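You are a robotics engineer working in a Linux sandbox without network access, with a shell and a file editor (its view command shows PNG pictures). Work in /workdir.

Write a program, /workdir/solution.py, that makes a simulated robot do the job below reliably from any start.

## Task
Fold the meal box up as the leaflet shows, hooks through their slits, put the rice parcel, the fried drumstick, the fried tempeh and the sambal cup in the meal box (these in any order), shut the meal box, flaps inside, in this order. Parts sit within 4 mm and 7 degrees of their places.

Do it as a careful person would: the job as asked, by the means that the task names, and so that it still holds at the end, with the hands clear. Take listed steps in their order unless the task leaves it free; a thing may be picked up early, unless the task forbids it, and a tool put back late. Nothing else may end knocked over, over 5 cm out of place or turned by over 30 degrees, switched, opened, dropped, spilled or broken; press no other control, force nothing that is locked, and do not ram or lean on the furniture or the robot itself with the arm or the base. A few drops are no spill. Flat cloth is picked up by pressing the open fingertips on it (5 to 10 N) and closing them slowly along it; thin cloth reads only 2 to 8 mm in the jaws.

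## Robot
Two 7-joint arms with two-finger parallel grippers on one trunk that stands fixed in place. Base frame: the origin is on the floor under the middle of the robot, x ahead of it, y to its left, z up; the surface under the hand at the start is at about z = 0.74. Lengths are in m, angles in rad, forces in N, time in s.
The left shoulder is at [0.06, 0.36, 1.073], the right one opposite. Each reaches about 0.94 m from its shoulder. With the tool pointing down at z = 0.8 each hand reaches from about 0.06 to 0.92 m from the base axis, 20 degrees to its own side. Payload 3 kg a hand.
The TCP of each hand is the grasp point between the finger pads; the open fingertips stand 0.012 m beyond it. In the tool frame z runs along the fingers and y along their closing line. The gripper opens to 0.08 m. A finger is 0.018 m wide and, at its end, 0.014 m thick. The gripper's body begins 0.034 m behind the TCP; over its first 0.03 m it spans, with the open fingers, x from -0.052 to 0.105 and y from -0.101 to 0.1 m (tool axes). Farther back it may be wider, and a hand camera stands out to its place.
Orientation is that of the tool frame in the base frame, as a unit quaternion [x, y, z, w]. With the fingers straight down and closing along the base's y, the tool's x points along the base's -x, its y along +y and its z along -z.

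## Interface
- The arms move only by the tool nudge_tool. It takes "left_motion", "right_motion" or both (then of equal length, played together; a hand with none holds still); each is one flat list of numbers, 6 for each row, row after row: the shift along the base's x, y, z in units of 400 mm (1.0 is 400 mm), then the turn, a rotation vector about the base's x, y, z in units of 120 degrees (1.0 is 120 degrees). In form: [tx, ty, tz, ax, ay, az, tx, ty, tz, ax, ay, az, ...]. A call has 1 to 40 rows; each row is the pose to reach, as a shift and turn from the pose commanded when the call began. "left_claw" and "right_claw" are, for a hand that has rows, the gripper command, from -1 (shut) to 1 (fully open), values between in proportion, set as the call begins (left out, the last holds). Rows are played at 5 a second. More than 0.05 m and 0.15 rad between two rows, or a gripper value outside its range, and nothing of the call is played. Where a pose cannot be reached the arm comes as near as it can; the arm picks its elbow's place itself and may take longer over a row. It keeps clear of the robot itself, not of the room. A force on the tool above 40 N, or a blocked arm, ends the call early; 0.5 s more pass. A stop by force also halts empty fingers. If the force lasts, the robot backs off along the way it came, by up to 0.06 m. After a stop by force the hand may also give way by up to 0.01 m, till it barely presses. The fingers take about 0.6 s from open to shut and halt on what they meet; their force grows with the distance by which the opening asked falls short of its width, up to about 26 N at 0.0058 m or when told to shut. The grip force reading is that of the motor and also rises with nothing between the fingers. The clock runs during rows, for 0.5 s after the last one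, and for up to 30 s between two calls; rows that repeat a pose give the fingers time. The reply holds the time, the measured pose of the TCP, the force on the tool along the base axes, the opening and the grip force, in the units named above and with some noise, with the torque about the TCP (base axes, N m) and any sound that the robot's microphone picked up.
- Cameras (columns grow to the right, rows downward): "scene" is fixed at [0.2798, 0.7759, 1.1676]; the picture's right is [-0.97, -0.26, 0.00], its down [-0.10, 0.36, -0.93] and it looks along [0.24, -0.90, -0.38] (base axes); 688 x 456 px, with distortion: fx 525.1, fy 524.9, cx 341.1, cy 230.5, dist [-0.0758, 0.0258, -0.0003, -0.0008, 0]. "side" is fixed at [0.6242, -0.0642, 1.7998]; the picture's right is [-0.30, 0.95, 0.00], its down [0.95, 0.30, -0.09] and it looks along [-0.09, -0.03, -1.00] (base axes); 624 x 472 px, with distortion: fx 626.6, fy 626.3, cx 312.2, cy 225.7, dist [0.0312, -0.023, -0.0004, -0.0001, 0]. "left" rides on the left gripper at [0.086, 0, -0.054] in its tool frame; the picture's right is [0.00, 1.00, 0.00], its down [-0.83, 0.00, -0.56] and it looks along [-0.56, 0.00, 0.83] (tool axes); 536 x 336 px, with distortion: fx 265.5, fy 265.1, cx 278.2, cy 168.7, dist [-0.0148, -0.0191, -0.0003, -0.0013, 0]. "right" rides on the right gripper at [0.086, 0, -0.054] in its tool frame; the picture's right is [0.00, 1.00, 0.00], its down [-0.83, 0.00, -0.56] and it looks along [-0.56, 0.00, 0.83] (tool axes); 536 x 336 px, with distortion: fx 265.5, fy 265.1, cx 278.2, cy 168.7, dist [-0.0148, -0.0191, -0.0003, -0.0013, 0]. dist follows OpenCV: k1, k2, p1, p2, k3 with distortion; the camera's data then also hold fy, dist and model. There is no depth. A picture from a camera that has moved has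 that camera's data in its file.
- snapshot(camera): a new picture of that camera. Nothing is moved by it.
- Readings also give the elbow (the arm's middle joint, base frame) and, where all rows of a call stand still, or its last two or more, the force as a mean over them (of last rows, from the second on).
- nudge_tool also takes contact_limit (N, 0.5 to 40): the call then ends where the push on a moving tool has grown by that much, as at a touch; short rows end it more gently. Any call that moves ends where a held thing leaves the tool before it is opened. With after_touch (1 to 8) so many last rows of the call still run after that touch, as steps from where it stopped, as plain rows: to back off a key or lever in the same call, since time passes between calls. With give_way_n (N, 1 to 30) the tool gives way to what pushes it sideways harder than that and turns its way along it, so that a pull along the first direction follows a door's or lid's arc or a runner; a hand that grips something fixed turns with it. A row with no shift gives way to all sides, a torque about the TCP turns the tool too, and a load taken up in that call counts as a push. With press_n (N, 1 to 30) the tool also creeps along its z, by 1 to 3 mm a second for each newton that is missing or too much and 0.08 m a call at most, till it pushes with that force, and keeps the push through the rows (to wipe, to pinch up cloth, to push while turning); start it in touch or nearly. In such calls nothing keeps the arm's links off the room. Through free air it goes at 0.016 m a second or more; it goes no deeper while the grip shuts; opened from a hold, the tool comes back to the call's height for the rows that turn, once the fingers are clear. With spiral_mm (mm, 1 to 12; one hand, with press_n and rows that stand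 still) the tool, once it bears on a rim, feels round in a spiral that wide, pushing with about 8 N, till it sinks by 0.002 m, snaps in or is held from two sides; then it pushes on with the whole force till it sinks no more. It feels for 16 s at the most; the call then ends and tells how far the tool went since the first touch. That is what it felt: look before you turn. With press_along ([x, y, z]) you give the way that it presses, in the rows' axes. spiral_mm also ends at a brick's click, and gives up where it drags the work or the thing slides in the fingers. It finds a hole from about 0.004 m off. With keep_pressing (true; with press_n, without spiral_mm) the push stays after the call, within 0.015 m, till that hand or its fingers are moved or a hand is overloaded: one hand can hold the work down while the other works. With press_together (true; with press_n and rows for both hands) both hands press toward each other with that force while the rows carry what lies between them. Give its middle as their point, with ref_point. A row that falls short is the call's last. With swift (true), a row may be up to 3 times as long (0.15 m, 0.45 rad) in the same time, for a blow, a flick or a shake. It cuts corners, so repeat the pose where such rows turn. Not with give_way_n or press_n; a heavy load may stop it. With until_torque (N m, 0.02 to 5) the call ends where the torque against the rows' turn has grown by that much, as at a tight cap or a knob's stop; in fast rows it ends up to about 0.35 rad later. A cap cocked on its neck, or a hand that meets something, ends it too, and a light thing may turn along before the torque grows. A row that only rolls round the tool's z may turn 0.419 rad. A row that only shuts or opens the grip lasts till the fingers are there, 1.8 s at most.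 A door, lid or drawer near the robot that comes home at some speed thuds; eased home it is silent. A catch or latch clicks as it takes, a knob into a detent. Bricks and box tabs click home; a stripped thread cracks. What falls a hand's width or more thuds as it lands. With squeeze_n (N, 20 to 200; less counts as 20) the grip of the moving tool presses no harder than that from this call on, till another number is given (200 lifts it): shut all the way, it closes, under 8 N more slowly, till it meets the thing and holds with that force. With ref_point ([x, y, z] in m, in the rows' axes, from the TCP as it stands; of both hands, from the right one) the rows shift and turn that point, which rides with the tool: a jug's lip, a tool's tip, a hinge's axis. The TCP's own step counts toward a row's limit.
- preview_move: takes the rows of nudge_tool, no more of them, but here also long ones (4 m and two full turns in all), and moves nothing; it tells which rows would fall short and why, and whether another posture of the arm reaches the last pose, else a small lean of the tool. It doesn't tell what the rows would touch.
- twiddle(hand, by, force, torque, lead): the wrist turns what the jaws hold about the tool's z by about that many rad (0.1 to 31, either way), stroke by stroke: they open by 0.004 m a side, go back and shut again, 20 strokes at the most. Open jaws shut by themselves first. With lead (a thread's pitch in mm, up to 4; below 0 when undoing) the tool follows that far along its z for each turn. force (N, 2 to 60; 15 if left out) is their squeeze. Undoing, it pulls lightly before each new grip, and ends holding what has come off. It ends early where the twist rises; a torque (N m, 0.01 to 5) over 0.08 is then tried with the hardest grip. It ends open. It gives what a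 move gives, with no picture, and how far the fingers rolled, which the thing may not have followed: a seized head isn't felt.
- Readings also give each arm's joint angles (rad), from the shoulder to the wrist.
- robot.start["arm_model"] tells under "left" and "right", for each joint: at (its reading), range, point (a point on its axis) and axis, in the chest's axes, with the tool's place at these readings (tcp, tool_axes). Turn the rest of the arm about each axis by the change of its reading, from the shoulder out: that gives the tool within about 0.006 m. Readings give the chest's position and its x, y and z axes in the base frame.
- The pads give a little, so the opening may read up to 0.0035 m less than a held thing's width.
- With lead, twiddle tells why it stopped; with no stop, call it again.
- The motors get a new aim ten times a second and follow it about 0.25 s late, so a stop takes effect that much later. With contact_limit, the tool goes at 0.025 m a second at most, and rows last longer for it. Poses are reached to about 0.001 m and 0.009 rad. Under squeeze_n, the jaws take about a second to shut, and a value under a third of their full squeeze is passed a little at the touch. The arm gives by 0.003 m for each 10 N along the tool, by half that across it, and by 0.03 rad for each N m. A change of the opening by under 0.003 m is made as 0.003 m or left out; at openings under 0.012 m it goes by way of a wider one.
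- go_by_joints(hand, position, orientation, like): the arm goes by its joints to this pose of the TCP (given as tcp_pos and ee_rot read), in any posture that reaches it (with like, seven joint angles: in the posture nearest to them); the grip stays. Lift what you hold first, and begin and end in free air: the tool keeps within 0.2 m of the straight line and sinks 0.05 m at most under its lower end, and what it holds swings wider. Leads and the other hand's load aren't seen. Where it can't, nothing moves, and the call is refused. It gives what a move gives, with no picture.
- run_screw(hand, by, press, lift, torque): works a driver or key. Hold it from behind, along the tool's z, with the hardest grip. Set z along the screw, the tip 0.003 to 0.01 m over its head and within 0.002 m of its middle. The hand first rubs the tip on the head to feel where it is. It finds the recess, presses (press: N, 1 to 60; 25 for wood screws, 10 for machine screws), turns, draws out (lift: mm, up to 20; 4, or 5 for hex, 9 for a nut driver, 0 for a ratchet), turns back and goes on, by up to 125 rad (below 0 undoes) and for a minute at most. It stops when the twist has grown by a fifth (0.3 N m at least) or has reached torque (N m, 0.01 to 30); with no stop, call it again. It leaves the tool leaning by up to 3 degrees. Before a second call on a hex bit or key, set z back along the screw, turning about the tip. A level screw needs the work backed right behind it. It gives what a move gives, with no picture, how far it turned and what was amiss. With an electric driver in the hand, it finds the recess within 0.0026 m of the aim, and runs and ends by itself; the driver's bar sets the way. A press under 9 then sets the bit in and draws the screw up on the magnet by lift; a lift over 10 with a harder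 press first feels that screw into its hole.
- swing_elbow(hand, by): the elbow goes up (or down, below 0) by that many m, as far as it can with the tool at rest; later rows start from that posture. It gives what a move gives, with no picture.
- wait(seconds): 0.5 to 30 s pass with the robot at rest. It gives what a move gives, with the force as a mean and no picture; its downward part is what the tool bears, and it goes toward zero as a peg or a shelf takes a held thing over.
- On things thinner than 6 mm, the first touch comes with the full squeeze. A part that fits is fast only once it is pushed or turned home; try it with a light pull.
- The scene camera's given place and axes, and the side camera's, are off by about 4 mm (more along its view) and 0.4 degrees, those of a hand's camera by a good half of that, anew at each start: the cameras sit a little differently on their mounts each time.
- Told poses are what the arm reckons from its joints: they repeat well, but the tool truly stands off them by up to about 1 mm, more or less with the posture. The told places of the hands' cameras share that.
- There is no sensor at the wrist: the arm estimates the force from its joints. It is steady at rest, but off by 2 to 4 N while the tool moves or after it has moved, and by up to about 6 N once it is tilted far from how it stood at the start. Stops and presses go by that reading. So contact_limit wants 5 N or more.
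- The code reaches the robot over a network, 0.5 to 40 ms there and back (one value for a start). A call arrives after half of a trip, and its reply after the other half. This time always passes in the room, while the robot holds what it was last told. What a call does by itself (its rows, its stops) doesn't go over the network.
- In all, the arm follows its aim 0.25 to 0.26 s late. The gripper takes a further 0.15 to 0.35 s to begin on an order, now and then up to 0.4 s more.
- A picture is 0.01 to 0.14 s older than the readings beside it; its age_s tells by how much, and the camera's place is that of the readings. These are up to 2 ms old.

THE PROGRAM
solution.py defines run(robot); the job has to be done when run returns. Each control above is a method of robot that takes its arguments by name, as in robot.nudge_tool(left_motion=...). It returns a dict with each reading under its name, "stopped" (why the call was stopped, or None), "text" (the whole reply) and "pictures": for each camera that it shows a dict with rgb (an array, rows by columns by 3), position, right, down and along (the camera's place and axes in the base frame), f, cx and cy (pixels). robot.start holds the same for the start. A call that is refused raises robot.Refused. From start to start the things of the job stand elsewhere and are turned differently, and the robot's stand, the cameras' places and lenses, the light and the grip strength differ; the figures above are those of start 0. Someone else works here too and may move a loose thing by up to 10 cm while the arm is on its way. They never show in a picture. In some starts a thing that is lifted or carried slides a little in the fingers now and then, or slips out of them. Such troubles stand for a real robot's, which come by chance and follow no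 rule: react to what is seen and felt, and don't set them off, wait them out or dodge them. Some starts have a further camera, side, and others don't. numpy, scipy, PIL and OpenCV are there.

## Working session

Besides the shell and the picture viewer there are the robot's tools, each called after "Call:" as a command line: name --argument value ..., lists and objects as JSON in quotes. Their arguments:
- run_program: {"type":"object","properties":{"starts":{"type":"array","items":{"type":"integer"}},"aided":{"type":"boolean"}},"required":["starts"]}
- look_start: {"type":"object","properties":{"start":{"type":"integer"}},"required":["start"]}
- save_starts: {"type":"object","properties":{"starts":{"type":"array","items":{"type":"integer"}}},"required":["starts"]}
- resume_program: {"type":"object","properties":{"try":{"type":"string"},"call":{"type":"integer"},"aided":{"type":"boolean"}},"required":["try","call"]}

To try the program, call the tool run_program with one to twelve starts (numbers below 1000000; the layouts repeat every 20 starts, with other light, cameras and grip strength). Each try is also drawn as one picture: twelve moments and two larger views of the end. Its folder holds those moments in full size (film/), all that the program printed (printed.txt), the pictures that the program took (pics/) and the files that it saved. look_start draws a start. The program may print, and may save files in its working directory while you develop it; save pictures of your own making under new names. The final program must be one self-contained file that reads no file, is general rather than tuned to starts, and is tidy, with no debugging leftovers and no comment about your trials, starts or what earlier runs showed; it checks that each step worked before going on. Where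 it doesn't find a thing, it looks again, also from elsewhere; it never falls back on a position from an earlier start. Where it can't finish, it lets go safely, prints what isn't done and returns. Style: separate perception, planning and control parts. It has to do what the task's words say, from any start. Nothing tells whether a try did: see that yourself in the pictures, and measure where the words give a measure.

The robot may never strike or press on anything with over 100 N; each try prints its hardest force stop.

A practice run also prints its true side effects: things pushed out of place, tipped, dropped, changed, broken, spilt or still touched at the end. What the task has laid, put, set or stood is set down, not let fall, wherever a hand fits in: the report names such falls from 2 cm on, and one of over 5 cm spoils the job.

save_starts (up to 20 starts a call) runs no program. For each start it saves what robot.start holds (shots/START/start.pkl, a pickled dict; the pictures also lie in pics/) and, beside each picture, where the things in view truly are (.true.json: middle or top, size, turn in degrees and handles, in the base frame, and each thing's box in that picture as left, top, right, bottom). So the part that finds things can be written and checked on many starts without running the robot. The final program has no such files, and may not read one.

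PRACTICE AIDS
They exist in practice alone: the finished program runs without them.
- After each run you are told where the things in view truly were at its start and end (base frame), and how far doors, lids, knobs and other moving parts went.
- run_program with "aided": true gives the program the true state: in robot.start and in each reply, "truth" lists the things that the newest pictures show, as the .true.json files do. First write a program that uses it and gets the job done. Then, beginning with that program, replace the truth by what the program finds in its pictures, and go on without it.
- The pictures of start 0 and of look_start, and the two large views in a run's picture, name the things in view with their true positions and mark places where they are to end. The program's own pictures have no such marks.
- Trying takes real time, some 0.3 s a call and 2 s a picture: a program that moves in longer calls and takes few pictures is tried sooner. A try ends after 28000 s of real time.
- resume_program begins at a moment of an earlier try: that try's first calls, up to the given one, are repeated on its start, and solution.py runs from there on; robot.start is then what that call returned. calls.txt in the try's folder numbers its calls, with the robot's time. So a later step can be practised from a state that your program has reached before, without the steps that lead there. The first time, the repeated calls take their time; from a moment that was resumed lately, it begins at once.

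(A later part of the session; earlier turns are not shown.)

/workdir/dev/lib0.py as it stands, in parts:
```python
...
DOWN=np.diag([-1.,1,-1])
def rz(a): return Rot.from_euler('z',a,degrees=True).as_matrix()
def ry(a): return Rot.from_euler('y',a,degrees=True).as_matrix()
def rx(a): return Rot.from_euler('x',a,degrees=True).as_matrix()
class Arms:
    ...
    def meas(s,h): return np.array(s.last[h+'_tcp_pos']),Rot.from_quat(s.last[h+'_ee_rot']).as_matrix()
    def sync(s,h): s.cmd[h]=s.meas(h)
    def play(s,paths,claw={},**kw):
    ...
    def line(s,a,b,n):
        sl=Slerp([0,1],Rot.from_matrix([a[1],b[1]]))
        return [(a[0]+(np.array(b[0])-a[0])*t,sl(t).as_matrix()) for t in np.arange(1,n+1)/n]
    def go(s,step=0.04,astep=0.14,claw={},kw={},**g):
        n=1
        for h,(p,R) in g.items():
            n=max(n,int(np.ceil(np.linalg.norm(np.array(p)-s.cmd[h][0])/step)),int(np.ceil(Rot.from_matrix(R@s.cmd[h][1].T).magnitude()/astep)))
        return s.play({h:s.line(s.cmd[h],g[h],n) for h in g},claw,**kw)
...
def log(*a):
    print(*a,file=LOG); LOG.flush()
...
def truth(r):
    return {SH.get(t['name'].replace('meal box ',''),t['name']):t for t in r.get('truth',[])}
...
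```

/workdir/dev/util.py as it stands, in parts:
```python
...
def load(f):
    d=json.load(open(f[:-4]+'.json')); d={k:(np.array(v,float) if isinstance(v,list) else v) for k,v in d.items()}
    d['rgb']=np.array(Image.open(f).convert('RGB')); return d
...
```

```bash
cd /workdir; for d in $(ls -d runs/* | tail -2); do cat $d/log.txt; done
```

```text
Thu Dec 24 09:23:15 2026
down 6.4 9 r [157.7  -0.1  12.2] F[0.6 0.7 0.2] [0.587, 0.01, 0.741] 0 0.0
r55.3 9.8 18 r [153.6   0.6  12.2] F[ 4.1 -0.3  1.6] [0.587, 0.01, 0.741] 0 0.0
a2 10.5 20 r [153.5   0.4  13.2] F[ 3.4  0.3 -1. ] [0.587, 0.01, 0.741] 0 0.7
a5 11.2 21 r [152.    0.3  16.2] F[ 1.5  0.9 -1.6] [0.587, 0.01, 0.741] 0 1.3
a10 12.1 23 r [151.1   0.7  21.4] F[ 0.5  0.3 -0.8] [0.587, 0.01, 0.741] 0 1.3
r54.3 15.7 31 r [153.3   0.5  12.2] F[ 5.8 -0.9  2.6] [0.587, 0.01, 0.741] 0 1.1
a2 16.4 33 r [153.    0.4  13. ] F[ 5.6 -0.1 -0.6] [0.587, 0.01, 0.741] 0 1.8
a5 17.1 35 r [153.1   0.6  15.9] F[ 4.6  1.4 -1.3] [0.587, 0.011, 0.741] 0 4.8
a10 18.1 39 r [152.2   0.4  20.2] F[ 5.1 -0.1 -0.9] [0.587, 0.011, 0.741] 0 9.3
a20 19.4 42 r [149.8   0.3  30. ] F[ 6.   0.2 -0.1] [0.587, 0.011, 0.741] 0 19.3
a30 20.7 46 r [145.5   0.5  39.6] F[ 6.3 -0.8  1.6] [0.587, 0.011, 0.741] 0 30.1
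a40 22.1 49 r [139.3   0.5  47. ] F[ 5.4 -0.7  1.6] [0.588, 0.011, 0.741] 0 41.0
a50 23.4 52 r [131.7   0.1  53.8] F[ 2.5  2.  -0.7] [0.587, 0.011, 0.741] 0 51.4
off 24.1 54 r [151.5   0.1  53.7] F[-1.1  1.7 -1.2] [0.588, 0.011, 0.741] 0 21.3
off 24.8 56 r [159.4   0.3  19.9] F[-0.5  0.9  0.6] [0.588, 0.011, 0.741] 0 21.3
x140 25.9 59 r [144.2   0.9  33.6] F[11.3  1.3  4.2] [0.589, 0.012, 0.741] 0 28.6
x120 27.3 62 r [120.1  -0.2  52. ] F[1.9 0.5 0.2] [0.589, 0.013, 0.741] 0 63.4
x150 28.6 66 r [150.3  -0.   42. ] F[-0.6  1.4 -0.4] [0.589, 0.012, 0.741] 0 28.7
x110 30.3 70 r [110.4  -0.5  52.4] F[ 1.7 -0.1 -0.3] [0.589, 0.012, 0.741] 0 28.7
x140 31.6 73 r [140.   -0.5  52.1] F[ 0.1  0.1 -0.4] [0.589, 0.012, 0.741] 0 28.7
x97 33.4 76 r [96.8 -0.2 52.1] F[1.4 0.7 0.5] [0.589, 0.012, 0.741] 0 28.7
x140 35.1 80 r [140.   -0.5  52.2] F[-1.1  0.8 -0.6] [0.589, 0.012, 0.741] 0 28.7
x87 37.0 85 r [87.3 -0.5 51.4] F[1.7 1.1 0.6] [0.589, 0.011, 0.741] 0 28.7
x130 38.8 88 r [129.8   0.1  52.4] F[-0.1  0.7 -0.2] [0.589, 0.011, 0.741] 0 28.7
x77 40.7 92 r [76.8 -0.2 52.3] F[ 1.   0.  -1.6] [0.589, 0.011, 0.741] 0 28.7
x130 42.6 97 r [130.3  -0.4  52.3] F[ 0.1  0.  -0.2] [0.589, 0.011, 0.741] 0 28.7
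w 46.1 103 r [130.   -0.3  52.3] F[-0.   0.1 -0.1] [0.589, 0.011, 0.741] 0 28.7
w 49.6 110 r [130.   -0.3  52.3] F[ 0.   0.  -0.2] [0.589, 0.011, 0.741] 0 28.7
Thu Dec 24 09:25:04 2026
Thu Dec 24 09:23:15 2026
down 6.4 9 r [158.6  -0.3  12.5] F[ 1.2 -0.9  3.3] [0.588, 0.01, 0.741] 0 0.0
r55.3 9.8 17 r [153.8  -0.1  12.5] F[ 3.3 -0.9  3.7] [0.588, 0.01, 0.741] 0 0.0
a2 10.5 19 r [153.7  -0.3  13. ] F[ 2.4 -0.   0.5] [0.588, 0.01, 0.741] 0 0.5
a5 11.3 21 r [153.8  -0.4  15.3] F[ 5.3 -0.2  0.7] [0.588, 0.01, 0.741] 0 2.8
a10 12.2 23 r [153.4  -0.4  20.4] F[ 3.7 -0.2  0.8] [0.588, 0.01, 0.741] 0 7.8
a20 13.6 27 r [151.1  -0.5  30.1] F[3.8 0.  1.5] [0.588, 0.01, 0.741] 0 17.5
a30 14.9 30 r [147.   -0.2  39.1] F[ 5.3 -2.4  2. ] [0.588, 0.01, 0.741] 0 27.1
a40 16.2 33 r [141.5  -0.1  47.9] F[ 5.7 -0.8  4.6] [0.588, 0.01, 0.741] 0 37.7
a50 17.6 36 r [133.4   0.1  56.1] F[ 5.  -0.2  6.9] [0.588, 0.01, 0.741] 0 49.2
off 18.5 39 r [152.4  -0.3  54.3] F[-0.5 -0.6  0.7] [0.588, 0.01, 0.741] 0 19.7
off 19.4 41 r [160.   -0.1  20. ] F[0. 0. 0.] [0.588, 0.01, 0.741] 0 19.7
x140 20.5 43 r [144.6   1.   33.5] F[11.6  0.5  5.8] [0.59, 0.012, 0.741] 0 27.8
x120 21.8 47 r [120.6  -0.4  52.6] F[0.6 0.6 1.5] [0.59, 0.013, 0.741] 0 62.9
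x150 23.2 51 r [150.4  -0.5  42.2] F[-0.8 -0.4 -0.6] [0.59, 0.011, 0.741] 0 28.6
x110 24.9 55 r [109.9  -0.   52.1] F[-0.2 -0.9  0.6] [0.59, 0.011, 0.741] 0 28.6
x140 26.2 58 r [140.2  -0.3  51.9] F[-0.4 -0.6 -0.2] [0.59, 0.011, 0.741] 0 28.6
x97 28.0 62 r [97.  -0.5 51.8] F[-0.1 -0.3 -0.2] [0.59, 0.011, 0.741] 0 28.6
x140 29.7 66 r [140.2  -0.4  52.1] F[-1.8 -0.5  0.9] [0.59, 0.011, 0.741] 0 28.6
x87 31.6 70 r [87.6 -0.3 51.7] F[0.3 0.3 0.9] [0.59, 0.011, 0.741] 0 28.6
x130 33.4 74 r [130.5  -0.1  51.5] F[-1.  -0.9  0.5] [0.59, 0.011, 0.741] 0 28.6
x77 35.3 78 r [77.1 -0.3 51.8] F[0.3 0.1 0.7] [0.59, 0.011, 0.741] 0 28.6
x130 37.3 83 r [130.7  -0.5  51.6] F[-1.3 -0.3  2.9] [0.59, 0.011, 0.741] 0 28.6
w 40.8 88 r [130.5  -0.4  51.5] F[-1.2 -0.4  2.9] [0.59, 0.011, 0.741] 0 28.6
w 44.3 95 r [130.5  -0.4  51.5] F[-1.2 -0.4  2.8] [0.59, 0.011, 0.741] 0 28.6
Thu Dec 24 09:24:50 2026
```

Call:
save_starts --starts '[39,59,79,99,119,20,40,60,80,100]'

```text
shots/39: start.pkl, pics/000_scene.true.json, pics/000_right.true.json, pics/000_left.true.json, pics/000_side.true.json
shots/59: start.pkl, pics/000_scene.true.json, pics/000_right.true.json, pics/000_left.true.json, pics/000_side.true.json
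shots/79: start.pkl, pics/000_scene.true.json, pics/000_right.true.json, pics/000_left.true.json, pics/000_side.true.json
shots/99: start.pkl, pics/000_scene.true.json, pics/000_right.true.json, pics/000_left.true.json, pics/000_side.true.json
shots/119: start.pkl, pics/000_scene.true.json, pics/000_right.true.json, pics/000_left.true.json, pics/000_side.true.json
shots/20: start.pkl, pics/000_scene.true.json, pics/000_right.true.json, pics/000_left.true.json, pics/000_side.true.json
shots/40: start.pkl, pics/000_scene.true.json, pics/000_right.true.json, pics/000_left.true.json, pics/000_side.true.json
shots/60: start.pkl, pics/000_scene.true.json, pics/000_right.true.json, pics/000_left.true.json, pics/000_side.true.json
shots/80: start.pkl, pics/000_scene.true.json, pics/000_right.true.json, pics/000_left.true.json, pics/000_side.true.json
shots/100: start.pkl, pics/000_scene.true.json, pics/000_right.true.json, pics/000_left.true.json, pics/000_side.true.json
```

```bash
cd /workdir; cat > dev/mk.py <<'E'
#!/usr/bin/env python3
"""mk.py files... : concatenates into solution.py, adds which_start(robot) for experiments"""
import sys,glob,json,re
F={}
for f in glob.glob('/workdir/shots/*/pics/000_scene.json'):
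    F[int(f.split('/')[-3])]=json.load(open(f))['position']
src=''.join(open('/workdir/dev/'+f).read()+'\n' for f in sys.argv[1:])
if 'which_start' in src:
    src+=f"\n_FP={F}\ndef which_start(robot):\n    p=robot.start['pictures']['scene']['position']\n    return min(_FP,key=lambda k:np.linalg.norm(p-_FP[k]))\n"
compile(src,'solution.py','exec')
open('/workdir/solution.py','w').write(src)
E
chmod +x dev/mk.py
cat > dev/e4.py <<'E'
def run(robot):
    A=Arms(robot); t0=time.time(); S=which_start(robot)
    log('start',S,time.ctime())
    T=truth(robot.start)
    c=np.array(T['box']['centre']); c[2]=0.74; Rb=rz(T['box']['yaw'])
    W=lambda x,y,z: c+Rb@np.array([x,y,z])/1000
    watch=[]
    def s(tag,h='right'):
        r=A.last;T=truth(r)
        log(tag,r['time'],round(time.time()-t0),f"{np.round((A.meas(h)[0]-c)@Rb*1000,1)} F{np.round(np.array(r[h+'_contact_force'])@Rb,1)}",np.round((T['box']['centre']-c)@Rb*1000),T['box']['tilt'],*[f"{k}={T.get(k,{}).get('now')}" for k in watch])
        return T.get(watch[0],{}).get('now',0)
    cs=lambda a:np.array([np.cos(np.radians(a)),np.sin(np.radians(a))])
    RL=Rb@DOWN; RR=Rb@rz(180)@DOWN
    def hold(x,y,p,R,RL=RL):
        A.go(left=(W(x,y,150),RL),right=(p+[0,0,0.14],R),claw={'left':1,'right':-1})
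        robot.snapshot(camera='right')
        A.go(left=(W(x,y,18),RL),right=(p+[0,0,0.006],R))
        A.go(step=0.002,left=(W(x,y,6.5),RL),right=(p,R))
    def path(P,pts,R,step=0.004):
        rows=[];a=A.cmd['right']
        for q in pts:
            b=(P(*q),R); rows+=A.line(a,b,max(1,int(np.ceil(np.linalg.norm(b[0]-a[0])/step)))); a=b
        A.play({'right':rows})
    if S==19:
        watch+=['RW']
        P=lambda u,z:W(88+9+u,0,12+z)
        hold(-65,0,P(61,0),RR)
        path(P,[(54,0)],RR,0.002)
        path(P,[54*cs(a) for a in range(4,41,4)],RR,0.005); s('40')
        path(P,[(62,33),(62,2)],RR,0.02); s('off')
        path(P,[58*cs(a)-[0,14-a/15] for a in range(15,91,5)],RR,0.01); s('90')
        for a in (110,130,145,160,170,177):
            path(P,[(45,48)],RR,0.02); s('off')
            path(P,[(0,48)]+[48*cs(b)+[0,1] for b in np.linspace(90,a,6)],RR,0.02); s(a)
            path(P,[48*cs(b) for b in np.linspace(a,90,4)],RR,0.03)
        path(P,[(45,48)],RR,0.02); s('off')
        A.last=robot.wait(seconds=10); s('w')
    if S==39:
        watch+=['FRH','FRT','FW']
        P=lambda u,z:W(130.3+9+u,-76,12+z)
        hold(-65,0,P(14,0),RR); s('down')
        path(P,[(7,0)],RR,0.002); s('push')
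        for q in ((7,2),(6.5,4),(5,6),(3,7),(0,7),(-3,7),(-5,6)):
            path(P,[q],RR,0.002); s(q)
        path(P,[(0,7),(12,7)],RR,0.005); s('off'); robot.snapshot(camera='right')
        for z in (6,4,3,2):
            path(P,[(0,7),(-5,7),(-6,z)],RR,0.003); s(z)
            path(P,[(0,7),(12,7)],RR,0.005); s('off')
        robot.snapshot(camera='right')
    if S==59:
        A.go(left=((0.4,0.3,1.0),DOWN),right=((0.55,-0.23,0.95),DOWN),claw={'right':-1})
        for n,a in (('y',0),('y',20),('y',35),('y',45),('y',-25),('y',-45),('y',-55),('y',-65),('x',15),('x',25),('x',35),('x',-25),('x',-35)):
            R=(ry(-a)@DOWN if n=='y' else rz(90)@rx(a)@DOWN)
            pts=np.array([[x,y,0.012] for x in(-.009,.009) for y in(-.014,.014)]+[[x,y,-0.034] for x in(-.052,.03) for y in(-.1,.1)]+[[0.105,0,-0.047]])
            z=0.74-(pts@R.T)[:,2].min()
            A.go(right=(A.cmd['right'][0]+[0,0,0.04],A.cmd['right'][1])); A.go(right=((0.55,-0.23,z+0.04),R)); A.sync('right');A.go(right=((0.55,-0.23,z+0.006),R))
            A.go(step=0.002,right=((0.55,-0.23,z-0.03),R),kw=dict(contact_limit=6))
            p,Rm=A.meas('right')
            log(n,a,'down in tool',np.round(-Rm[2],3),'h',round((p[2]-0.74)*1000,1),'model',round((z-0.74)*1000,1),A.last['right_contact_force'],A.last['right_torque'])
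    if S==0:
        watch+=['TF','LID','BW']
        R=Rb@rz(-90)@DOWN
        P=lambda u,z:W(0,58+9+u,12+z)
        hold(0,-80,P(204,0),R,Rb@rz(180)@DOWN); s('down')
        path(P,[(196.5,0)],R,0.002); s('push')
        for a in (10,20,35,50):
            path(P,[np.array([172.5,0])+24*cs(a)],R,0.003); s(a)
        for q in ((182,20),(172,20),(160,16),(153,8),(152,5),(160,16),(172,20),(200,20)):
            path(P,[q],R,0.004); s(q)
        robot.snapshot(camera='right')
    log(time.ctime())
E
dev/mk.py lib0.py e4.py
```

```text
(no output)
```

Call:
run_program --starts '[19,39,59,0]' --aided true

```text
start 19: the program ran to its end; ended at 56 s after 28 calls; force stops 0; side effects: meal box is still touched; picture: runs/010_start19/film.png
truly, at the start (base frame, m): meal box middle [0.587, 0.01, 0.741], turned -104.0 degrees; rice parcel middle [0.615, -0.447, 0.76], turned -138.0 degrees; meal box inside top [0.587, 0.01, 0.741], turned -104.0 degrees; fried drumstick middle [0.546, 0.284, 0.759], turned 61.0 degrees; fried tempeh middle [0.63, 0.246, 0.753], turned 47.0 degrees; sambal cup middle [0.547, -0.38, 0.757], turned -134.0 degrees; meal box front left hook middle [0.546, 0.16, 0.741], turned to 0.0 degrees (shut 90.0, open 0.0); meal box front left corner tab middle [0.53, 0.137, 0.741], turned to 0.0 degrees (shut 90.0, open 0.0); meal box left wall middle [0.615, 0.124, 0.741], turned to 0.0 degrees (shut 90.0, open 0.0); yellow tray middle [0.575, 0.281, 0.746], turned 53.0 degrees; meal box back left hook middle [0.694, 0.123, 0.741], turned to 0.0 degrees (shut 90.0, open 0.0); meal box front wall middle [0.503, 0.031, 0.741], turned to -0.0 degrees (shut 90.0, open 0.0); meal box back left corner tab middle [0.696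, 0.095, 0.741], turned to 0.0 degrees (shut 90.0, open 0.0); meal box back wall middle [0.671, -0.011, 0.741], turned to -0.0 degrees (shut 90.0, open 0.0); meal box front right hook middle [0.48, -0.102, 0.741], turned to 0.0 degrees (shut 90.0, open 0.0); meal box right wall middle [0.559, -0.104, 0.741], turned to 0.0 degrees (shut 90.0, open 0.0)
truly, at the end (base frame, m): meal box middle [0.588, 0.01, 0.741], turned -104.0 degrees; rice parcel middle [0.615, -0.447, 0.76], turned -138.0 degrees; meal box inside top [0.588, 0.01, 0.741], turned -104.0 degrees; fried drumstick middle [0.546, 0.284, 0.759], turned 61.0 degrees; fried tempeh middle [0.63, 0.246, 0.753], turned 47.0 degrees; sambal cup middle [0.547, -0.38, 0.757], turned -134.0 degrees; meal box right wall middle [0.562, -0.096, 0.76], turned to 42.7 degrees (shut 90.0, open 0.0); meal box left wall middle [0.616, 0.124, 0.741], turned to 0.5 degrees (shut 90.0, open 0.0); meal box back left corner tab middle [0.697, 0.095, 0.741], turned to 0.1 degrees (shut 90.0, open 0.0); meal box front right hook middle [0.482, -0.103, 0.741], turned to -0.0 degrees (shut 90.0, open 0.0); meal box back right hook middle [0.63, -0.139, 0.741], turned to -0.0 degrees (shut 90.0, open 0.0); meal box front left corner tab middle [0.531, 0.137, 0.741], turned to 0.1 degrees (shut 90.0, open 0.0); meal box back left hook middle [0.694, 0.123, 0.741], turned to -0.0 degrees (shut 90.0, open 0.0); meal box front left hook middle [0.546, 0.16, 0.741], turned to -0.0 degrees (shut 90.0, open 0.0); meal box back wall middle [0.673, -0.011, 0.741], turned to 0.0 degrees (shut 90.0, open 0.0); meal box front right corner tab middle [0.479, -0.075, 0.741], turned to 0.0 degrees (shut 90.0, open 0.0)
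truly, parts that move: meal box front left hook turns from 90 (shut) to 0 (open) degrees: 0 at the start, 0 to 0 on the way, -0 at the end; meal box front left corner tab turns from 90 (shut) to 0 (open) degrees: 0 at the start, 0 to 0.1 on the way, 0.1 at the end; meal box left wall turns from 90 (shut) to 0 (open) degrees: 0 at the start, 0 to 0.5 on the way, 0.5 at the end; meal box back left hook turns from 90 (shut) to 0 (open) degrees: 0 at the start, 0 to 0 on the way, -0 at the end; meal box front wall turns from 90 (shut) to 0 (open) degrees: -0 at the start, -0 to 0.1 on the way, 0.1 at the end; meal box back left corner tab turns from 90 (shut) to 0 (open) degrees: 0 at the start, 0 to 0.1 on the way, 0.1 at the end; meal box back wall turns from 90 (shut) to 0 (open) degrees: -0 at the start, -0 to -0 on the way, 0 at the end; meal box front right hook turns from 90 (shut) to 0 (open) degrees: 0 at the start, 0 to 0 on the way, -0 at the end

start 39: the program ran to its end; ended at 31 s after 23 calls; force stops 0; side effects: meal box is still touched; picture: runs/010_start39/film.png
truly, at the start (base frame, m): meal box middle [0.587, 0.01, 0.741], turned -104.0 degrees; rice parcel middle [0.615, -0.447, 0.76], turned -138.0 degrees; meal box inside top [0.587, 0.01, 0.741], turned -104.0 degrees; fried drumstick middle [0.546, 0.284, 0.759], turned 61.0 degrees; fried tempeh middle [0.63, 0.246, 0.753], turned 47.0 degrees; sambal cup middle [0.547, -0.38, 0.757], turned -134.0 degrees; meal box front left hook middle [0.546, 0.16, 0.741], turned to 0.0 degrees (shut 90.0, open 0.0); meal box front left corner tab middle [0.53, 0.137, 0.741], turned to 0.0 degrees (shut 90.0, open 0.0); meal box left wall middle [0.615, 0.124, 0.741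], turned to 0.0 degrees (shut 90.0, open 0.0); yellow tray middle [0.575, 0.281, 0.746], turned 53.0 degrees; meal box back left hook middle [0.694, 0.123, 0.741], turned to 0.0 degrees (shut 90.0, open 0.0); meal box front wall middle [0.503, 0.031, 0.741], turned to -0.0 degrees (shut 90.0, open 0.0); meal box back left corner tab middle [0.696, 0.095, 0.741], turned to 0.0 degrees (shut 90.0, open 0.0); meal box back wall middle [0.671, -0.011, 0.741], turned to -0.0 degrees (shut 90.0, open 0.0); meal box left lid wing middle [0.778, 0.061, 0.741], turned to 0.0 degrees (shut 90.0, open 0.0); meal box front right corner tab middle [0.478, -0.075, 0.741], turned to 0.0 degrees (shut 90.0, open 0.0)
truly, at the end (base frame, m): meal box middle [0.589, 0.01, 0.741], turned -104.0 degrees; rice parcel middle [0.615, -0.447, 0.76], turned -138.0 degrees; meal box inside top [0.589, 0.01, 0.741], turned -104.0 degrees; fried drumstick middle [0.546, 0.284, 0.759], turned 61.0 degrees; fried tempeh middle [0.63, 0.246, 0.753], turned 47.0 degrees; sambal cup middle [0.547, -0.38, 0.757], turned -134.0 degrees; meal box front right hook middle [0.482, -0.102, 0.742], turned to -13.5 degrees (shut 90.0, open 0.0); meal box front right corner tab middle [0.479, -0.074, 0.742], turned to 2.8 degrees (shut 90.0, open 0.0); meal box left wall middle [0.617, 0.124, 0.741], turned to 0.5 degrees (shut 90.0, open 0.0); meal box right wall middle [0.56, -0.103, 0.741], turned to 0.0 degrees (shut 90.0, open 0.0); meal box back left corner tab middle [0.698, 0.095, 0.741], turned to 0.1 degrees (shut 90.0, open 0.0); meal box front left corner tab middle [0.532, 0.137, 0.741], turned to 0.1 degrees (shut 90.0, open 0.0); meal box back left hook middle [0.695, 0.123, 0.741], turned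 to -0.0 degrees (shut 90.0, open 0.0); meal box front left hook middle [0.548, 0.16, 0.741], turned to -0.0 degrees (shut 90.0, open 0.0); meal box front wall middle [0.505, 0.031, 0.741], turned to 0.1 degrees (shut 90.0, open 0.0); meal box back wall middle [0.673, -0.011, 0.741], turned to 0.0 degrees (shut 90.0, open 0.0)
truly, parts that move: meal box front left hook turns from 90 (shut) to 0 (open) degrees: 0 at the start, 0 to 0 on the way, -0 at the end; meal box front left corner tab turns from 90 (shut) to 0 (open) degrees: 0 at the start, 0 to 0.1 on the way, 0.1 at the end; meal box left wall turns from 90 (shut) to 0 (open) degrees: 0 at the start, 0 to 0.5 on the way, 0.5 at the end; meal box back left hook turns from 90 (shut) to 0 (open) degrees: 0 at the start, 0 to 0 on the way, -0 at the end; meal box front wall turns from 90 (shut) to 0 (open) degrees: -0 at the start, -0 to 0.3 on the way, 0.1 at the end; meal box back left corner tab turns from 90 (shut) to 0 (open) degrees: 0 at the start, 0 to 0.1 on the way, 0.1 at the end; meal box back wall turns from 90 (shut) to 0 (open) degrees: -0 at the start, -0 to -0 on the way, 0 at the end; meal box left lid wing turns from 90 (shut) to 0 (open) degrees: 0 at the start, 0 to 0 on the way, 0 at the end

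start 59: the program ran to its end; ended at 63 s after 53 calls; force stops 0; side effects: none; picture: runs/010_start59/film.png
truly, at the start (base frame, m): meal box middle [0.587, 0.01, 0.741], turned -104.0 degrees; rice parcel middle [0.615, -0.447, 0.76], turned -138.0 degrees; meal box inside top [0.587, 0.01, 0.741], turned -104.0 degrees; fried drumstick middle [0.546, 0.284, 0.759], turned 61.0 degrees; fried tempeh middle [0.63, 0.246, 0.753], turned 47.0 degrees; sambal cup middle [0.547, -0.38, 0.757], turned -134.0 degrees; pink tray middle [0.587, -0.419, 0.746], turned -134.0 degrees; meal box front left hook middle [0.546, 0.16, 0.741], turned to 0.0 degrees (shut 90.0, open 0.0); yellow tray middle [0.575, 0.281, 0.746], turned 53.0 degrees; meal box front left corner tab middle [0.53, 0.137, 0.741], turned to 0.0 degrees (shut 90.0, open 0.0); meal box left wall middle [0.615, 0.124, 0.741], turned to 0.0 degrees (shut 90.0, open 0.0); meal box front right hook middle [0.48, -0.102, 0.741], turned to 0.0 degrees (shut 90.0, open 0.0); meal box right wall middle [0.559, -0.104, 0.741], turned to 0.0 degrees (shut 90.0, open 0.0); meal box back right hook middle [0.628, -0.139, 0.741], turned to 0.0 degrees (shut 90.0, open 0.0); meal box front right corner tab middle [0.478, -0.075, 0.741], turned to 0.0 degrees (shut 90.0, open 0.0); meal box back left hook middle [0.694, 0.123, 0.741], turned to 0.0 degrees (shut 90.0, open 0.0)
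truly, at the end (base frame, m): meal box middle [0.587, 0.01, 0.741], turned -104.0 degrees; rice parcel middle [0.615, -0.447, 0.76], turned -138.0 degrees; meal box inside top [0.587, 0.01, 0.741], turned -104.0 degrees; fried drumstick middle [0.546, 0.284, 0.759], turned 61.0 degrees; fried tempeh middle [0.63, 0.246, 0.753], turned 47.0 degrees; sambal cup middle [0.547, -0.38, 0.757], turned -134.0 degrees; meal box back right hook middle [0.628, -0.139, 0.741], turned to 0.0 degrees (shut 90.0, open 0.0); meal box right wall middle [0.559, -0.104, 0.741], turned to 0.0 degrees (shut 90.0, open 0.0); meal box front right hook middle [0.48, -0.102, 0.741], turned to 0.0 degrees (shut 90.0, open 0.0); meal box back right corner tab middle [0.644, -0.116, 0.741], turned to 0.0 degrees (shut 90.0, open 0.0); meal box front right corner tab middle [0.478, -0.075, 0.741], turned to 0.0 degrees (shut 90.0, open 0.0); pink tray middle [0.587, -0.419, 0.746], turned -134.0 degrees; meal box right lid wing middle [0.731, -0.124, 0.741], turned to 0.0 degrees (shut 90.0, open 0.0); meal box back wall middle [0.671, -0.011, 0.741], turned to -0.0 degrees (shut 90.0, open 0.0); meal box front wall middle [0.503, 0.031, 0.741], turned to -0.0 degrees (shut 90.0, open 0.0); meal box lid middle [0.755, -0.032, 0.741], turned to -0.0 degrees (shut 90.0, open 0.0)
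truly, parts that move: meal box front left hook turns from 90 (shut) to 0 (open) degrees: 0 at the start, 0 to 0 on the way, 0 at the end; meal box front left corner tab turns from 90 (shut) to 0 (open) degrees: 0 at the start, 0 to 0 on the way, 0 at the end; meal box left wall turns from 90 (shut) to 0 (open) degrees: 0 at the start, 0 to 0 on the way, 0 at the end; meal box front right hook turns from 90 (shut) to 0 (open) degrees: 0 at the start, 0 to 0 on the way, 0 at the end; meal box right wall turns from 90 (shut) to 0 (open) degrees: 0 at the start, 0 to 0 on the way, 0 at the end; meal box back right hook turns from 90 (shut) to 0 (open) degrees: 0 at the start, 0 to 0 on the way, 0 at the end; meal box front right corner tab turns from 90 (shut) to 0 (open) degrees: 0 at the start, 0 to 0 on the way, 0 at the end; meal box back left hook turns from 90 (shut) to 0 (open) degrees: 0 at the start, 0 to 0 on the way, 0 at the end
STOP stopped in row 6 (right hand): the force on the tool changed by as much as was asked; the commanded pose now lies on the row's line, as far along as the tool got
STOP stopped in row 5 (right hand): the force on the tool changed by as much as was asked; the commanded pose now lies on the row's line, as far along as the tool got
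STOP stopped in row 6 (right hand): the force on the tool changed by as much as was asked; the commanded pose now lies on the row's line, as far along as the tool got
STOP stopped in row 5 (right hand): the force on the tool changed by as much as was asked; the commanded pose now lies on the row's line, as far along as the tool got
STOP stopped in row 9 (right hand): the force on the tool changed by as much as was asked; the commanded pose now lies on the row's line, as far along as the tool got
STOP stopped in row 8 (right hand): the force on the tool changed by as much as was asked; the commanded pose now lies on the row's line, as far along as the tool got
STOP stopped in row 5 (right hand): the force on the tool changed by as much as was asked; the commanded pose now lies on the row's line, as far along as the tool got
STOP stopped in row 6 (right hand): the force on the tool changed by as much as was asked; the commanded pose now lies on the row's line, as far along as the tool got
STOP stopped in row 7 (right hand): the force on the tool changed by as much as was asked; the commanded pose now lies on the row's line, as far along as the tool got
STOP stopped in row 6 (right hand): the force on the tool changed by as much as was asked; the commanded pose now lies on the row's line, as far along as the tool got

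start 0: the program ran to its end; ended at 22 s after 18 calls; force stops 0; side effects: meal box is still touched; meal box front is still touched; picture: runs/010_start0/film.png
truly, at the start (base frame, m): meal box middle [0.578, -0.067, 0.741], turned 86.0 degrees; rice parcel middle [0.559, -0.395, 0.76], turned 132.0 degrees; meal box inside top [0.578, -0.067, 0.741], turned 86.0 degrees; fried drumstick middle [0.51, 0.307, 0.759], turned 94.0 degrees; fried tempeh middle [0.601, 0.321, 0.753], turned 80.0 degrees; sambal cup middle [0.626, -0.327, 0.757], turned 136.0 degrees; yellow tray middle [0.536, 0.32, 0.746], turned 86.0 degrees; meal box back left hook middle [0.493, -0.196, 0.741], turned to 0.0 degrees (shut 90.0, open 0.0); meal box back right hook middle [0.511, 0.073, 0.741], turned to 0.0 degrees (shut 90.0, open 0.0); meal box back left corner tab middle [0.486, -0.169, 0.741], turned to 0.0 degrees (shut 90.0, open 0.0); meal box left lid wing middle [0.399, -0.15, 0.741], turned to 0.0 degrees (shut 90.0, open 0.0); meal box back right corner tab middle [0.5, 0.048, 0.741], turned to 0.0 degrees (shut 90.0, open 0.0); meal box left wall middle [0.57, -0.184, 0.741], turned to 0.0 degrees (shut 90.0, open 0.0); meal box right wall middle [0.586, 0.05, 0.741], turned to 0.0 degrees (shut 90.0, open 0.0); meal box right lid wing middle [0.412, 0.04, 0.741], turned to 0.0 degrees (shut 90.0, open 0.0); pink tray middle [0.587, -0.366, 0.746], turned 136.0 degrees
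truly, at the end (base frame, m): meal box middle [0.594, -0.068, 0.741], turned 86.0 degrees; rice parcel middle [0.559, -0.395, 0.76], turned 132.0 degrees; meal box inside top [0.594, -0.068, 0.741], turned 86.0 degrees; fried drumstick middle [0.51, 0.307, 0.759], turned 94.0 degrees; fried tempeh middle [0.601, 0.321, 0.753], turned 80.0 degrees; sambal cup middle [0.626, -0.327, 0.757], turned 136.0 degrees; meal box front wall middle [0.68, -0.074, 0.741], turned to 0.0 degrees (shut 90.0, open 0.0); meal box tuck flap middle [0.35, -0.052, 0.741], turned to -0.1 degrees (shut 90.0, open 0.0); meal box front left corner tab middle [0.671, -0.182, 0.741], turned to 0.9 degrees (shut 90.0, open 0.0); meal box front right corner tab middle [0.686, 0.035, 0.741], turned to 0.5 degrees (shut 90.0, open 0.0); meal box lid middle [0.421, -0.056, 0.741], turned to 0.2 degrees (shut 90.0, open 0.0); meal box left wall middle [0.586, -0.185, 0.741], turned to 0.8 degrees (shut 90.0, open 0.0); meal box front left hook middle [0.661, -0.208, 0.741], turned to 0.0 degrees (shut 90.0, open 0.0); meal box right wall middle [0.601, 0.049, 0.741], turned to 0.6 degrees (shut 90.0, open 0.0); meal box front right hook middle [0.679, 0.062, 0.741], turned to -0.0 degrees (shut 90.0, open 0.0); meal box right lid wing middle [0.428, 0.039, 0.741], turned to 0.0 degrees (shut 90.0, open 0.0)
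truly, parts that move: meal box back left hook turns from 90 (shut) to 0 (open) degrees: 0 at the start, 0 to 0 on the way, 0 at the end; meal box back right hook turns from 90 (shut) to 0 (open) degrees: 0 at the start, 0 to 0 on the way, 0 at the end; meal box back left corner tab turns from 90 (shut) to 0 (open) degrees: 0 at the start, 0 to 0 on the way, 0 at the end; meal box left lid wing turns from 90 (shut) to 0 (open) degrees: 0 at the start, 0 to 0 on the way, -0 at the end; meal box back right corner tab turns from 90 (shut) to 0 (open) degrees: 0 at the start, 0 to 0 on the way, 0 at the end; meal box left wall turns from 90 (shut) to 0 (open) degrees: 0 at the start, 0 to 0.8 on the way, 0.8 at the end; meal box right wall turns from 90 (shut) to 0 (open) degrees: 0 at the start, 0 to 0.6 on the way, 0.6 at the end; meal box right lid wing turns from 90 (shut) to 0 (open) degrees: 0 at the start, 0 to 0 on the way, 0 at the end
```

```bash
cd /workdir; for d in $(ls -d runs/* | tail -4); do cat $d/log.txt; done
```

```text
start 0 Thu Dec 24 09:30:37 2026
down 6.5 10 [ -0.5 271.4  11.9] F[ 2.4  0.8 -1.7] [ 0. -1.  1.] 0 TF=-0.0 LID=-0.0 BW=None
push 7.8 14 [ -0.1 265.3  12. ] F[ 0.5  5.2 -1.2] [ 0. -2.  1.] 0 TF=-0.1 LID=0.0 BW=None
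10 8.7 16 [ -0.1 264.5  16. ] F[ 0.1  5.3 -1. ] [ 0. -2.  1.] 0 TF=-0.1 LID=0.9 BW=None
20 9.6 18 [ -0.2 264.3  19.9] F[-0.2  5.4 -0.6] [-1. -2.  1.] 0 TF=-0.1 LID=1.8 BW=None
35 10.8 21 [ -0.2 262.1  25.3] F[-0.9  8.8 -0.3] [-1. -4.  1.] 0 TF=-0.1 LID=4.0 BW=None
50 11.9 24 [ -0.6 258.6  30.2] F[ 0.4 11.6 -0.6] [-1. -7.  1.] 0 TF=-0.1 LID=7.3 BW=None
(182, 20) 12.9 28 [  0.1 253.5  31.4] F[-0.  10.5 -1.3] [ -0. -12.   1.] 0 TF=-0.1 LID=7.8 BW=None
(172, 20) 14.0 30 [ -0.1 238.6  32.2] F[ 0.3 -0.4 -0.8] [  0. -16.   1.] 0 TF=-0.1 LID=0.2 BW=None
(160, 16) 15.3 33 [  0.2 227.2  28. ] F[ 1.8  0.3 -1.3] [  0. -16.   1.] 0 TF=-0.1 LID=0.2 BW=None
(153, 8) 16.4 36 [  0.2 220.   20.4] F[0.7 1.4 0.4] [  0. -16.   1.] 0 TF=-0.1 LID=0.2 BW=None
(152, 5) 17.1 37 [ -0.5 218.8  16.9] F[0.1 2.  0.7] [  0. -16.   1.] 0 TF=-0.1 LID=0.2 BW=None
(160, 16) 18.4 41 [ -0.4 227.1  28.5] F[ 1.8 -0.1  0.3] [  0. -16.   1.] 0 TF=-0.1 LID=0.2 BW=None
(172, 20) 19.7 44 [  0.2 239.1  32. ] F[2.  0.7 0. ] [  0. -16.   1.] 0 TF=-0.1 LID=0.2 BW=None
(200, 20) 21.8 50 [  0.2 267.4  32.7] F[-0.3 -0.9 -0.3] [  0. -16.   1.] 0 TF=-0.1 LID=0.2 BW=None
Thu Dec 24 09:31:27 2026
start 19 Thu Dec 24 09:30:40 2026
40 10.2 20 [140.6   0.8  48. ] F[ 9.  -1.4  4.2] [-1.  1.  1.] 0 RW=39.0
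off 11.6 23 [158.7  -0.1  14.4] F[0.1 0.5 0.2] [-1.  1.  1.] 0 RW=13.8
90 15.3 32 [97.2 -0.2 61.7] F[ 1.6 -0.1 -1.2] [-1.  1.  1.] 0 RW=89.6
off 16.4 35 [141.9  -0.4  60.3] F[-0.3  0.5  0.1] [-1.  1.  1.] 0 RW=42.7
110 18.7 39 [80.4 -0.6 58.1] F[2.  0.9 0.1] [-1.  1.  1.] 0 RW=42.7
off 21.2 46 [141.8  -0.3  60.2] F[-1.1  0.3 -1.4] [-1.  1.  1.] 0 RW=42.7
130 23.5 51 [65.7  0.5 50.2] F[ 1.8  1.  -0.1] [-1.  1.  1.] 0 RW=42.7
off 26.0 57 [141.7   0.2  59.7] F[-0.6  1.4 -0.3] [-1.  1.  1.] 0 RW=42.7
145 28.3 62 [57.2 -0.1 40.8] F[ 0.   1.1 -0.5] [-1.  1.  1.] 0 RW=42.7
off 30.7 67 [142.2   0.1  60.3] F[ 0.3  0.4 -1.1] [-0.  1.  1.] 0 RW=42.7
160 33.4 74 [52.1  0.3 29.6] F[ 1.  -0.2  0.6] [-0.  1.  1.] 0 RW=42.7
off 35.8 79 [141.6   0.4  60.1] F[-0.7  1.3 -0.5] [-0.  1.  1.] 0 RW=42.7
170 38.2 85 [49.4  0.3 21.6] F[ 1.  -0.  -0.6] [-0.  1.  1.] 0 RW=42.7
off 40.6 91 [142.2   0.1  59.9] F[-0.7  0.  -1.7] [-0.  1.  1.] 0 RW=42.7
177 42.9 96 [49.5  0.6 15. ] F[1.3 0.1 0.7] [-0.  1.  1.] 0 RW=42.7
off 45.4 103 [142.3   0.5  60.6] F[-0.3  0.2 -0.2] [-0.  1.  1.] 0 RW=42.7
w 55.9 121 [142.4   0.7  60.3] F[-0.1  0.2  0.1] [-0.  1.  1.] 0 RW=42.7
Thu Dec 24 09:32:40 2026
start 39 Thu Dec 24 09:30:39 2026
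down 6.4 10 [153.7 -76.6  12.6] F[ 0.1 -1.   0.5] [0. 0. 1.] 0 FRH=-0.0 FRT=0.0 FW=0.1
push 7.8 14 [149.1 -76.2  12.5] F[ 7.8 -0.   6.3] [-0.  1.  1.] 0 FRH=-0.3 FRT=0.1 FW=0.1
(7, 2) 8.7 16 [148.9 -76.3  13. ] F[ 4.4 -0.8  1.3] [-0.  1.  1.] 0 FRH=-0.3 FRT=0.6 FW=0.1
(6.5, 4) 9.6 18 [148.7 -76.5  14.8] F[ 6.4 -0.7  1. ] [-1.  1.  1.] 0 FRH=-0.8 FRT=2.7 FW=0.1
(5, 6) 10.6 20 [144.3 -75.8  17.9] F[0.7 0.3 0.3] [-1.  1.  1.] 0 FRH=-57.2 FRT=17.9 FW=0.3
(3, 7) 11.5 22 [142.6 -76.5  19. ] F[ 0.3 -0.3  0.2] [-1.  1.  1.] 0 FRH=-23.4 FRT=4.8 FW=0.3
(0, 7) 12.5 25 [139.7 -76.2  19.5] F[-1.  -0.8  1.2] [-1.  1.  1.] 0 FRH=-23.4 FRT=4.8 FW=0.3
(-3, 7) 13.4 26 [136.3 -76.3  18.8] F[-0.4 -0.7  1.4] [-1.  1.  1.] 0 FRH=-23.4 FRT=4.8 FW=0.3
(-5, 6) 14.3 29 [134.5 -76.1  17.6] F[-0.  -0.4  1.8] [-1.  1.  1.] 0 FRH=-23.4 FRT=4.8 FW=0.3
off 15.9 32 [151.5 -75.8  19.1] F[-1.9 -0.5  1.1] [-1.  1.  1.] 0 FRH=-23.4 FRT=4.8 FW=0.3
6 18.1 37 [133.4 -76.1  18.1] F[ 0.2 -1.1  0.9] [-1.  2.  1.] 0 FRH=-23.4 FRT=4.8 FW=0.3
off 19.6 41 [151.9 -76.5  19. ] F[-0.9  0.1  0.1] [-1.  2.  1.] 0 FRH=-23.4 FRT=4.8 FW=0.3
4 21.9 46 [133.7 -76.5  16.2] F[-0.9  0.2 -0.9] [-0.  2.  1.] 0 FRH=-13.5 FRT=2.8 FW=0.3
off 23.5 50 [151.2 -76.5  18.7] F[-0.8 -0.6  1.3] [-0.  2.  1.] 0 FRH=-15.8 FRT=3.3 FW=0.3
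3 25.8 55 [133.4 -76.4  15.2] F[-0.2  0.1  0.9] [-0.  2.  1.] 0 FRH=-8.3 FRT=1.7 FW=0.1
off 27.4 59 [151.6 -76.4  19.2] F[-1.6 -0.5  0.7] [-0.  2.  1.] 0 FRH=-15.6 FRT=3.3 FW=0.1
2 29.7 64 [133.1 -76.1  14.5] F[-0.1  0.1  0. ] [-0.  2.  1.] 0 FRH=-3.3 FRT=0.7 FW=0.1
off 31.2 69 [151.7 -76.5  19. ] F[-0.5  0.2  1.3] [-0.  2.  1.] 0 FRH=-13.5 FRT=2.8 FW=0.1
Thu Dec 24 09:31:49 2026
start 59 Thu Dec 24 09:30:40 2026
y 0 down in tool [-0. -0.  1.] h 12.3 model 12.0 [-1.3, 0.8, 0.3] [-0.13, 0.08, 0.01]
y 20 down in tool [0.343 0.009 0.939] h 14.7 model 14.4 [0.3, 1.8, 0.8] [-0.25, 0.2, -0.33]
y 35 down in tool [ 0.572 -0.001  0.82 ] h 40.3 model 21.7 [1.5, 2.7, 0.5] [-0.2, 0.18, -0.18]
y 45 down in tool [0.652 0.008 0.758] h 106.3 model 41.0 [0.7, 2.3, 0.0] [-0.21, 0.15, -0.32]
y -25 down in tool [-0.426  0.007  0.905] h 14.8 model 14.7 [-2.0, -1.4, -0.2] [-0.05, -0.26, -0.15]
y -45 down in tool [-0.704  0.001  0.71 ] h 14.9 model 14.8 [-2.9, -1.8, 0.1] [0.03, -0.33, -0.29]
y -55 down in tool [-0.819  0.008  0.573] h 16.6 model 23.1 [-3.2, -0.9, -0.8] [-0.07, -0.3, -0.15]
y -65 down in tool [-0.906 -0.001  0.423] h 28.0 model 32.8 [-3.0, -0.8, -0.4] [-0.15, -0.25, -0.31]
x 15 down in tool [ 0.009 -0.259  0.966] h 15.2 model 15.2 [-0.9, -0.7, -1.2] [0.06, -0.12, -0.01]
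x 25 down in tool [-0.004 -0.421  0.907] h 16.6 model 16.8 [-1.7, -0.7, 0.2] [-0.01, -0.03, -0.04]
x 35 down in tool [ 0.    -0.576  0.818] h 25.3 model 29.5 [-2.9, -1.4, -0.2] [0.0, -0.14, -0.2]
x -25 down in tool [-0.004  0.416  0.909] h 16.7 model 16.8 [0.1, 1.0, 1.3] [-0.12, 0.22, -0.24]
x -35 down in tool [-0.008  0.576  0.818] h 43.2 model 29.5 [0.0, 2.1, 1.4] [-0.07, 0.24, -0.21]
Thu Dec 24 09:32:03 2026
```

```bash
cd /workdir
grep -o '"pivot": \[[^]]*\]' shots/16/pics/000_side.true.json | head -3
python3 - <<'E'
s=open('/workdir/dev/e4.py').read()
h=s[:s.index("    if S==19:")]
open('/workdir/dev/e5.py','w').write(h+'''
    if S==19:
        watch+=['RW']
        P=lambda u,z:W(88+9+u,0,12+z)
        hold(-65,0,P(61,0),RR)
        path(P,[(54.5,0)],RR,0.002)
        path(P,[54.5*cs(a) for a in range(4,41,4)],RR,0.005); s('40')
        path(P,[(62,33),(62,2)],RR,0.02); w=s('off')
        for a,dw in ((90,0),(90,0),(90,8),(120,0),(145,0),(165,0),(176,0),(176,8)):
            path(P,[58*cs(b)-[0,12] for b in np.linspace(w,90,8)]+[46*cs(b)+[0,1] for b in np.linspace(90,a,6)],RR,0.02); s(a)
            if dw: robot.wait(seconds=dw)
            path(P,[46*cs(b) for b in np.linspace(a,90,4)]+[(58,44)],RR,0.03); w=s('off')
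        robot.snapshot(camera='left')
    if S==39:
      for sg,tl,wt in ((-1,20,['FRH','FRT','FW']),(1,12,['BRH','BRT','BW'])):
        watch[:]=wt
        R=Rb@ry(-tl)@rz(180)@DOWN
        P=lambda u,z:W(130.3+u,sg*76,z)-R@[-0.009,0,0.012]
        if sg<0: hold(-65,0,P(14,0),R); s('down')
        else: path(P,[(14,40),(14,5)],R,0.03); path(P,[(14,0)],R,0.002); robot.snapshot(camera='right')
        path(P,[(8,0)],R,0.002); s('push')
        for q in ((7.5,2),(7,4),(6,6),(4,7),(0,7),(-3,7),(-5,6)):
            path(P,[q],R,0.002); s(q)
        path(P,[(0,7),(12,7)],R,0.005); w=s('off')
        if w>20:
          for z in (4,2):
            path(P,[(10,5),(0,6),(-6,6),(-8,z)],R,0.003); s(z)
            path(P,[(0,9),(12,7)],R,0.005); s('off')
        robot.snapshot(camera='left')
        path(P,[(14,40)],R,0.02)
    if S==0:
        watch+=['TF','LID','BW']
        R=Rb@rx(20)@rz(-90)@DOWN
        P=lambda u,z:W(0,58+u,z)-R@[-0.009,0,0.012]
        hold(0,-80,P(204,0),R,Rb@rz(180)@DOWN); s('down')
        path(P,[(196.5,0)],R,0.002); s('push')
        for a in (10,20,35,50):
            path(P,[np.array([172.5,0])+24*cs(a)],R,0.003); s(a)
        for q in ((182,20),(172,20),(160,16),(153,8),(152,5),(160,16),(172,20),(200,20)):
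            path(P,[q],R,0.004); s(q)
        robot.snapshot(camera='right')
''')
E
dev/mk.py lib0.py e5.py
```

```text
"pivot": [0.552, -0.335, 0.741]
"pivot": [0.581, -0.255, 0.741]
"pivot": [0.622, -0.255, 0.741]
```

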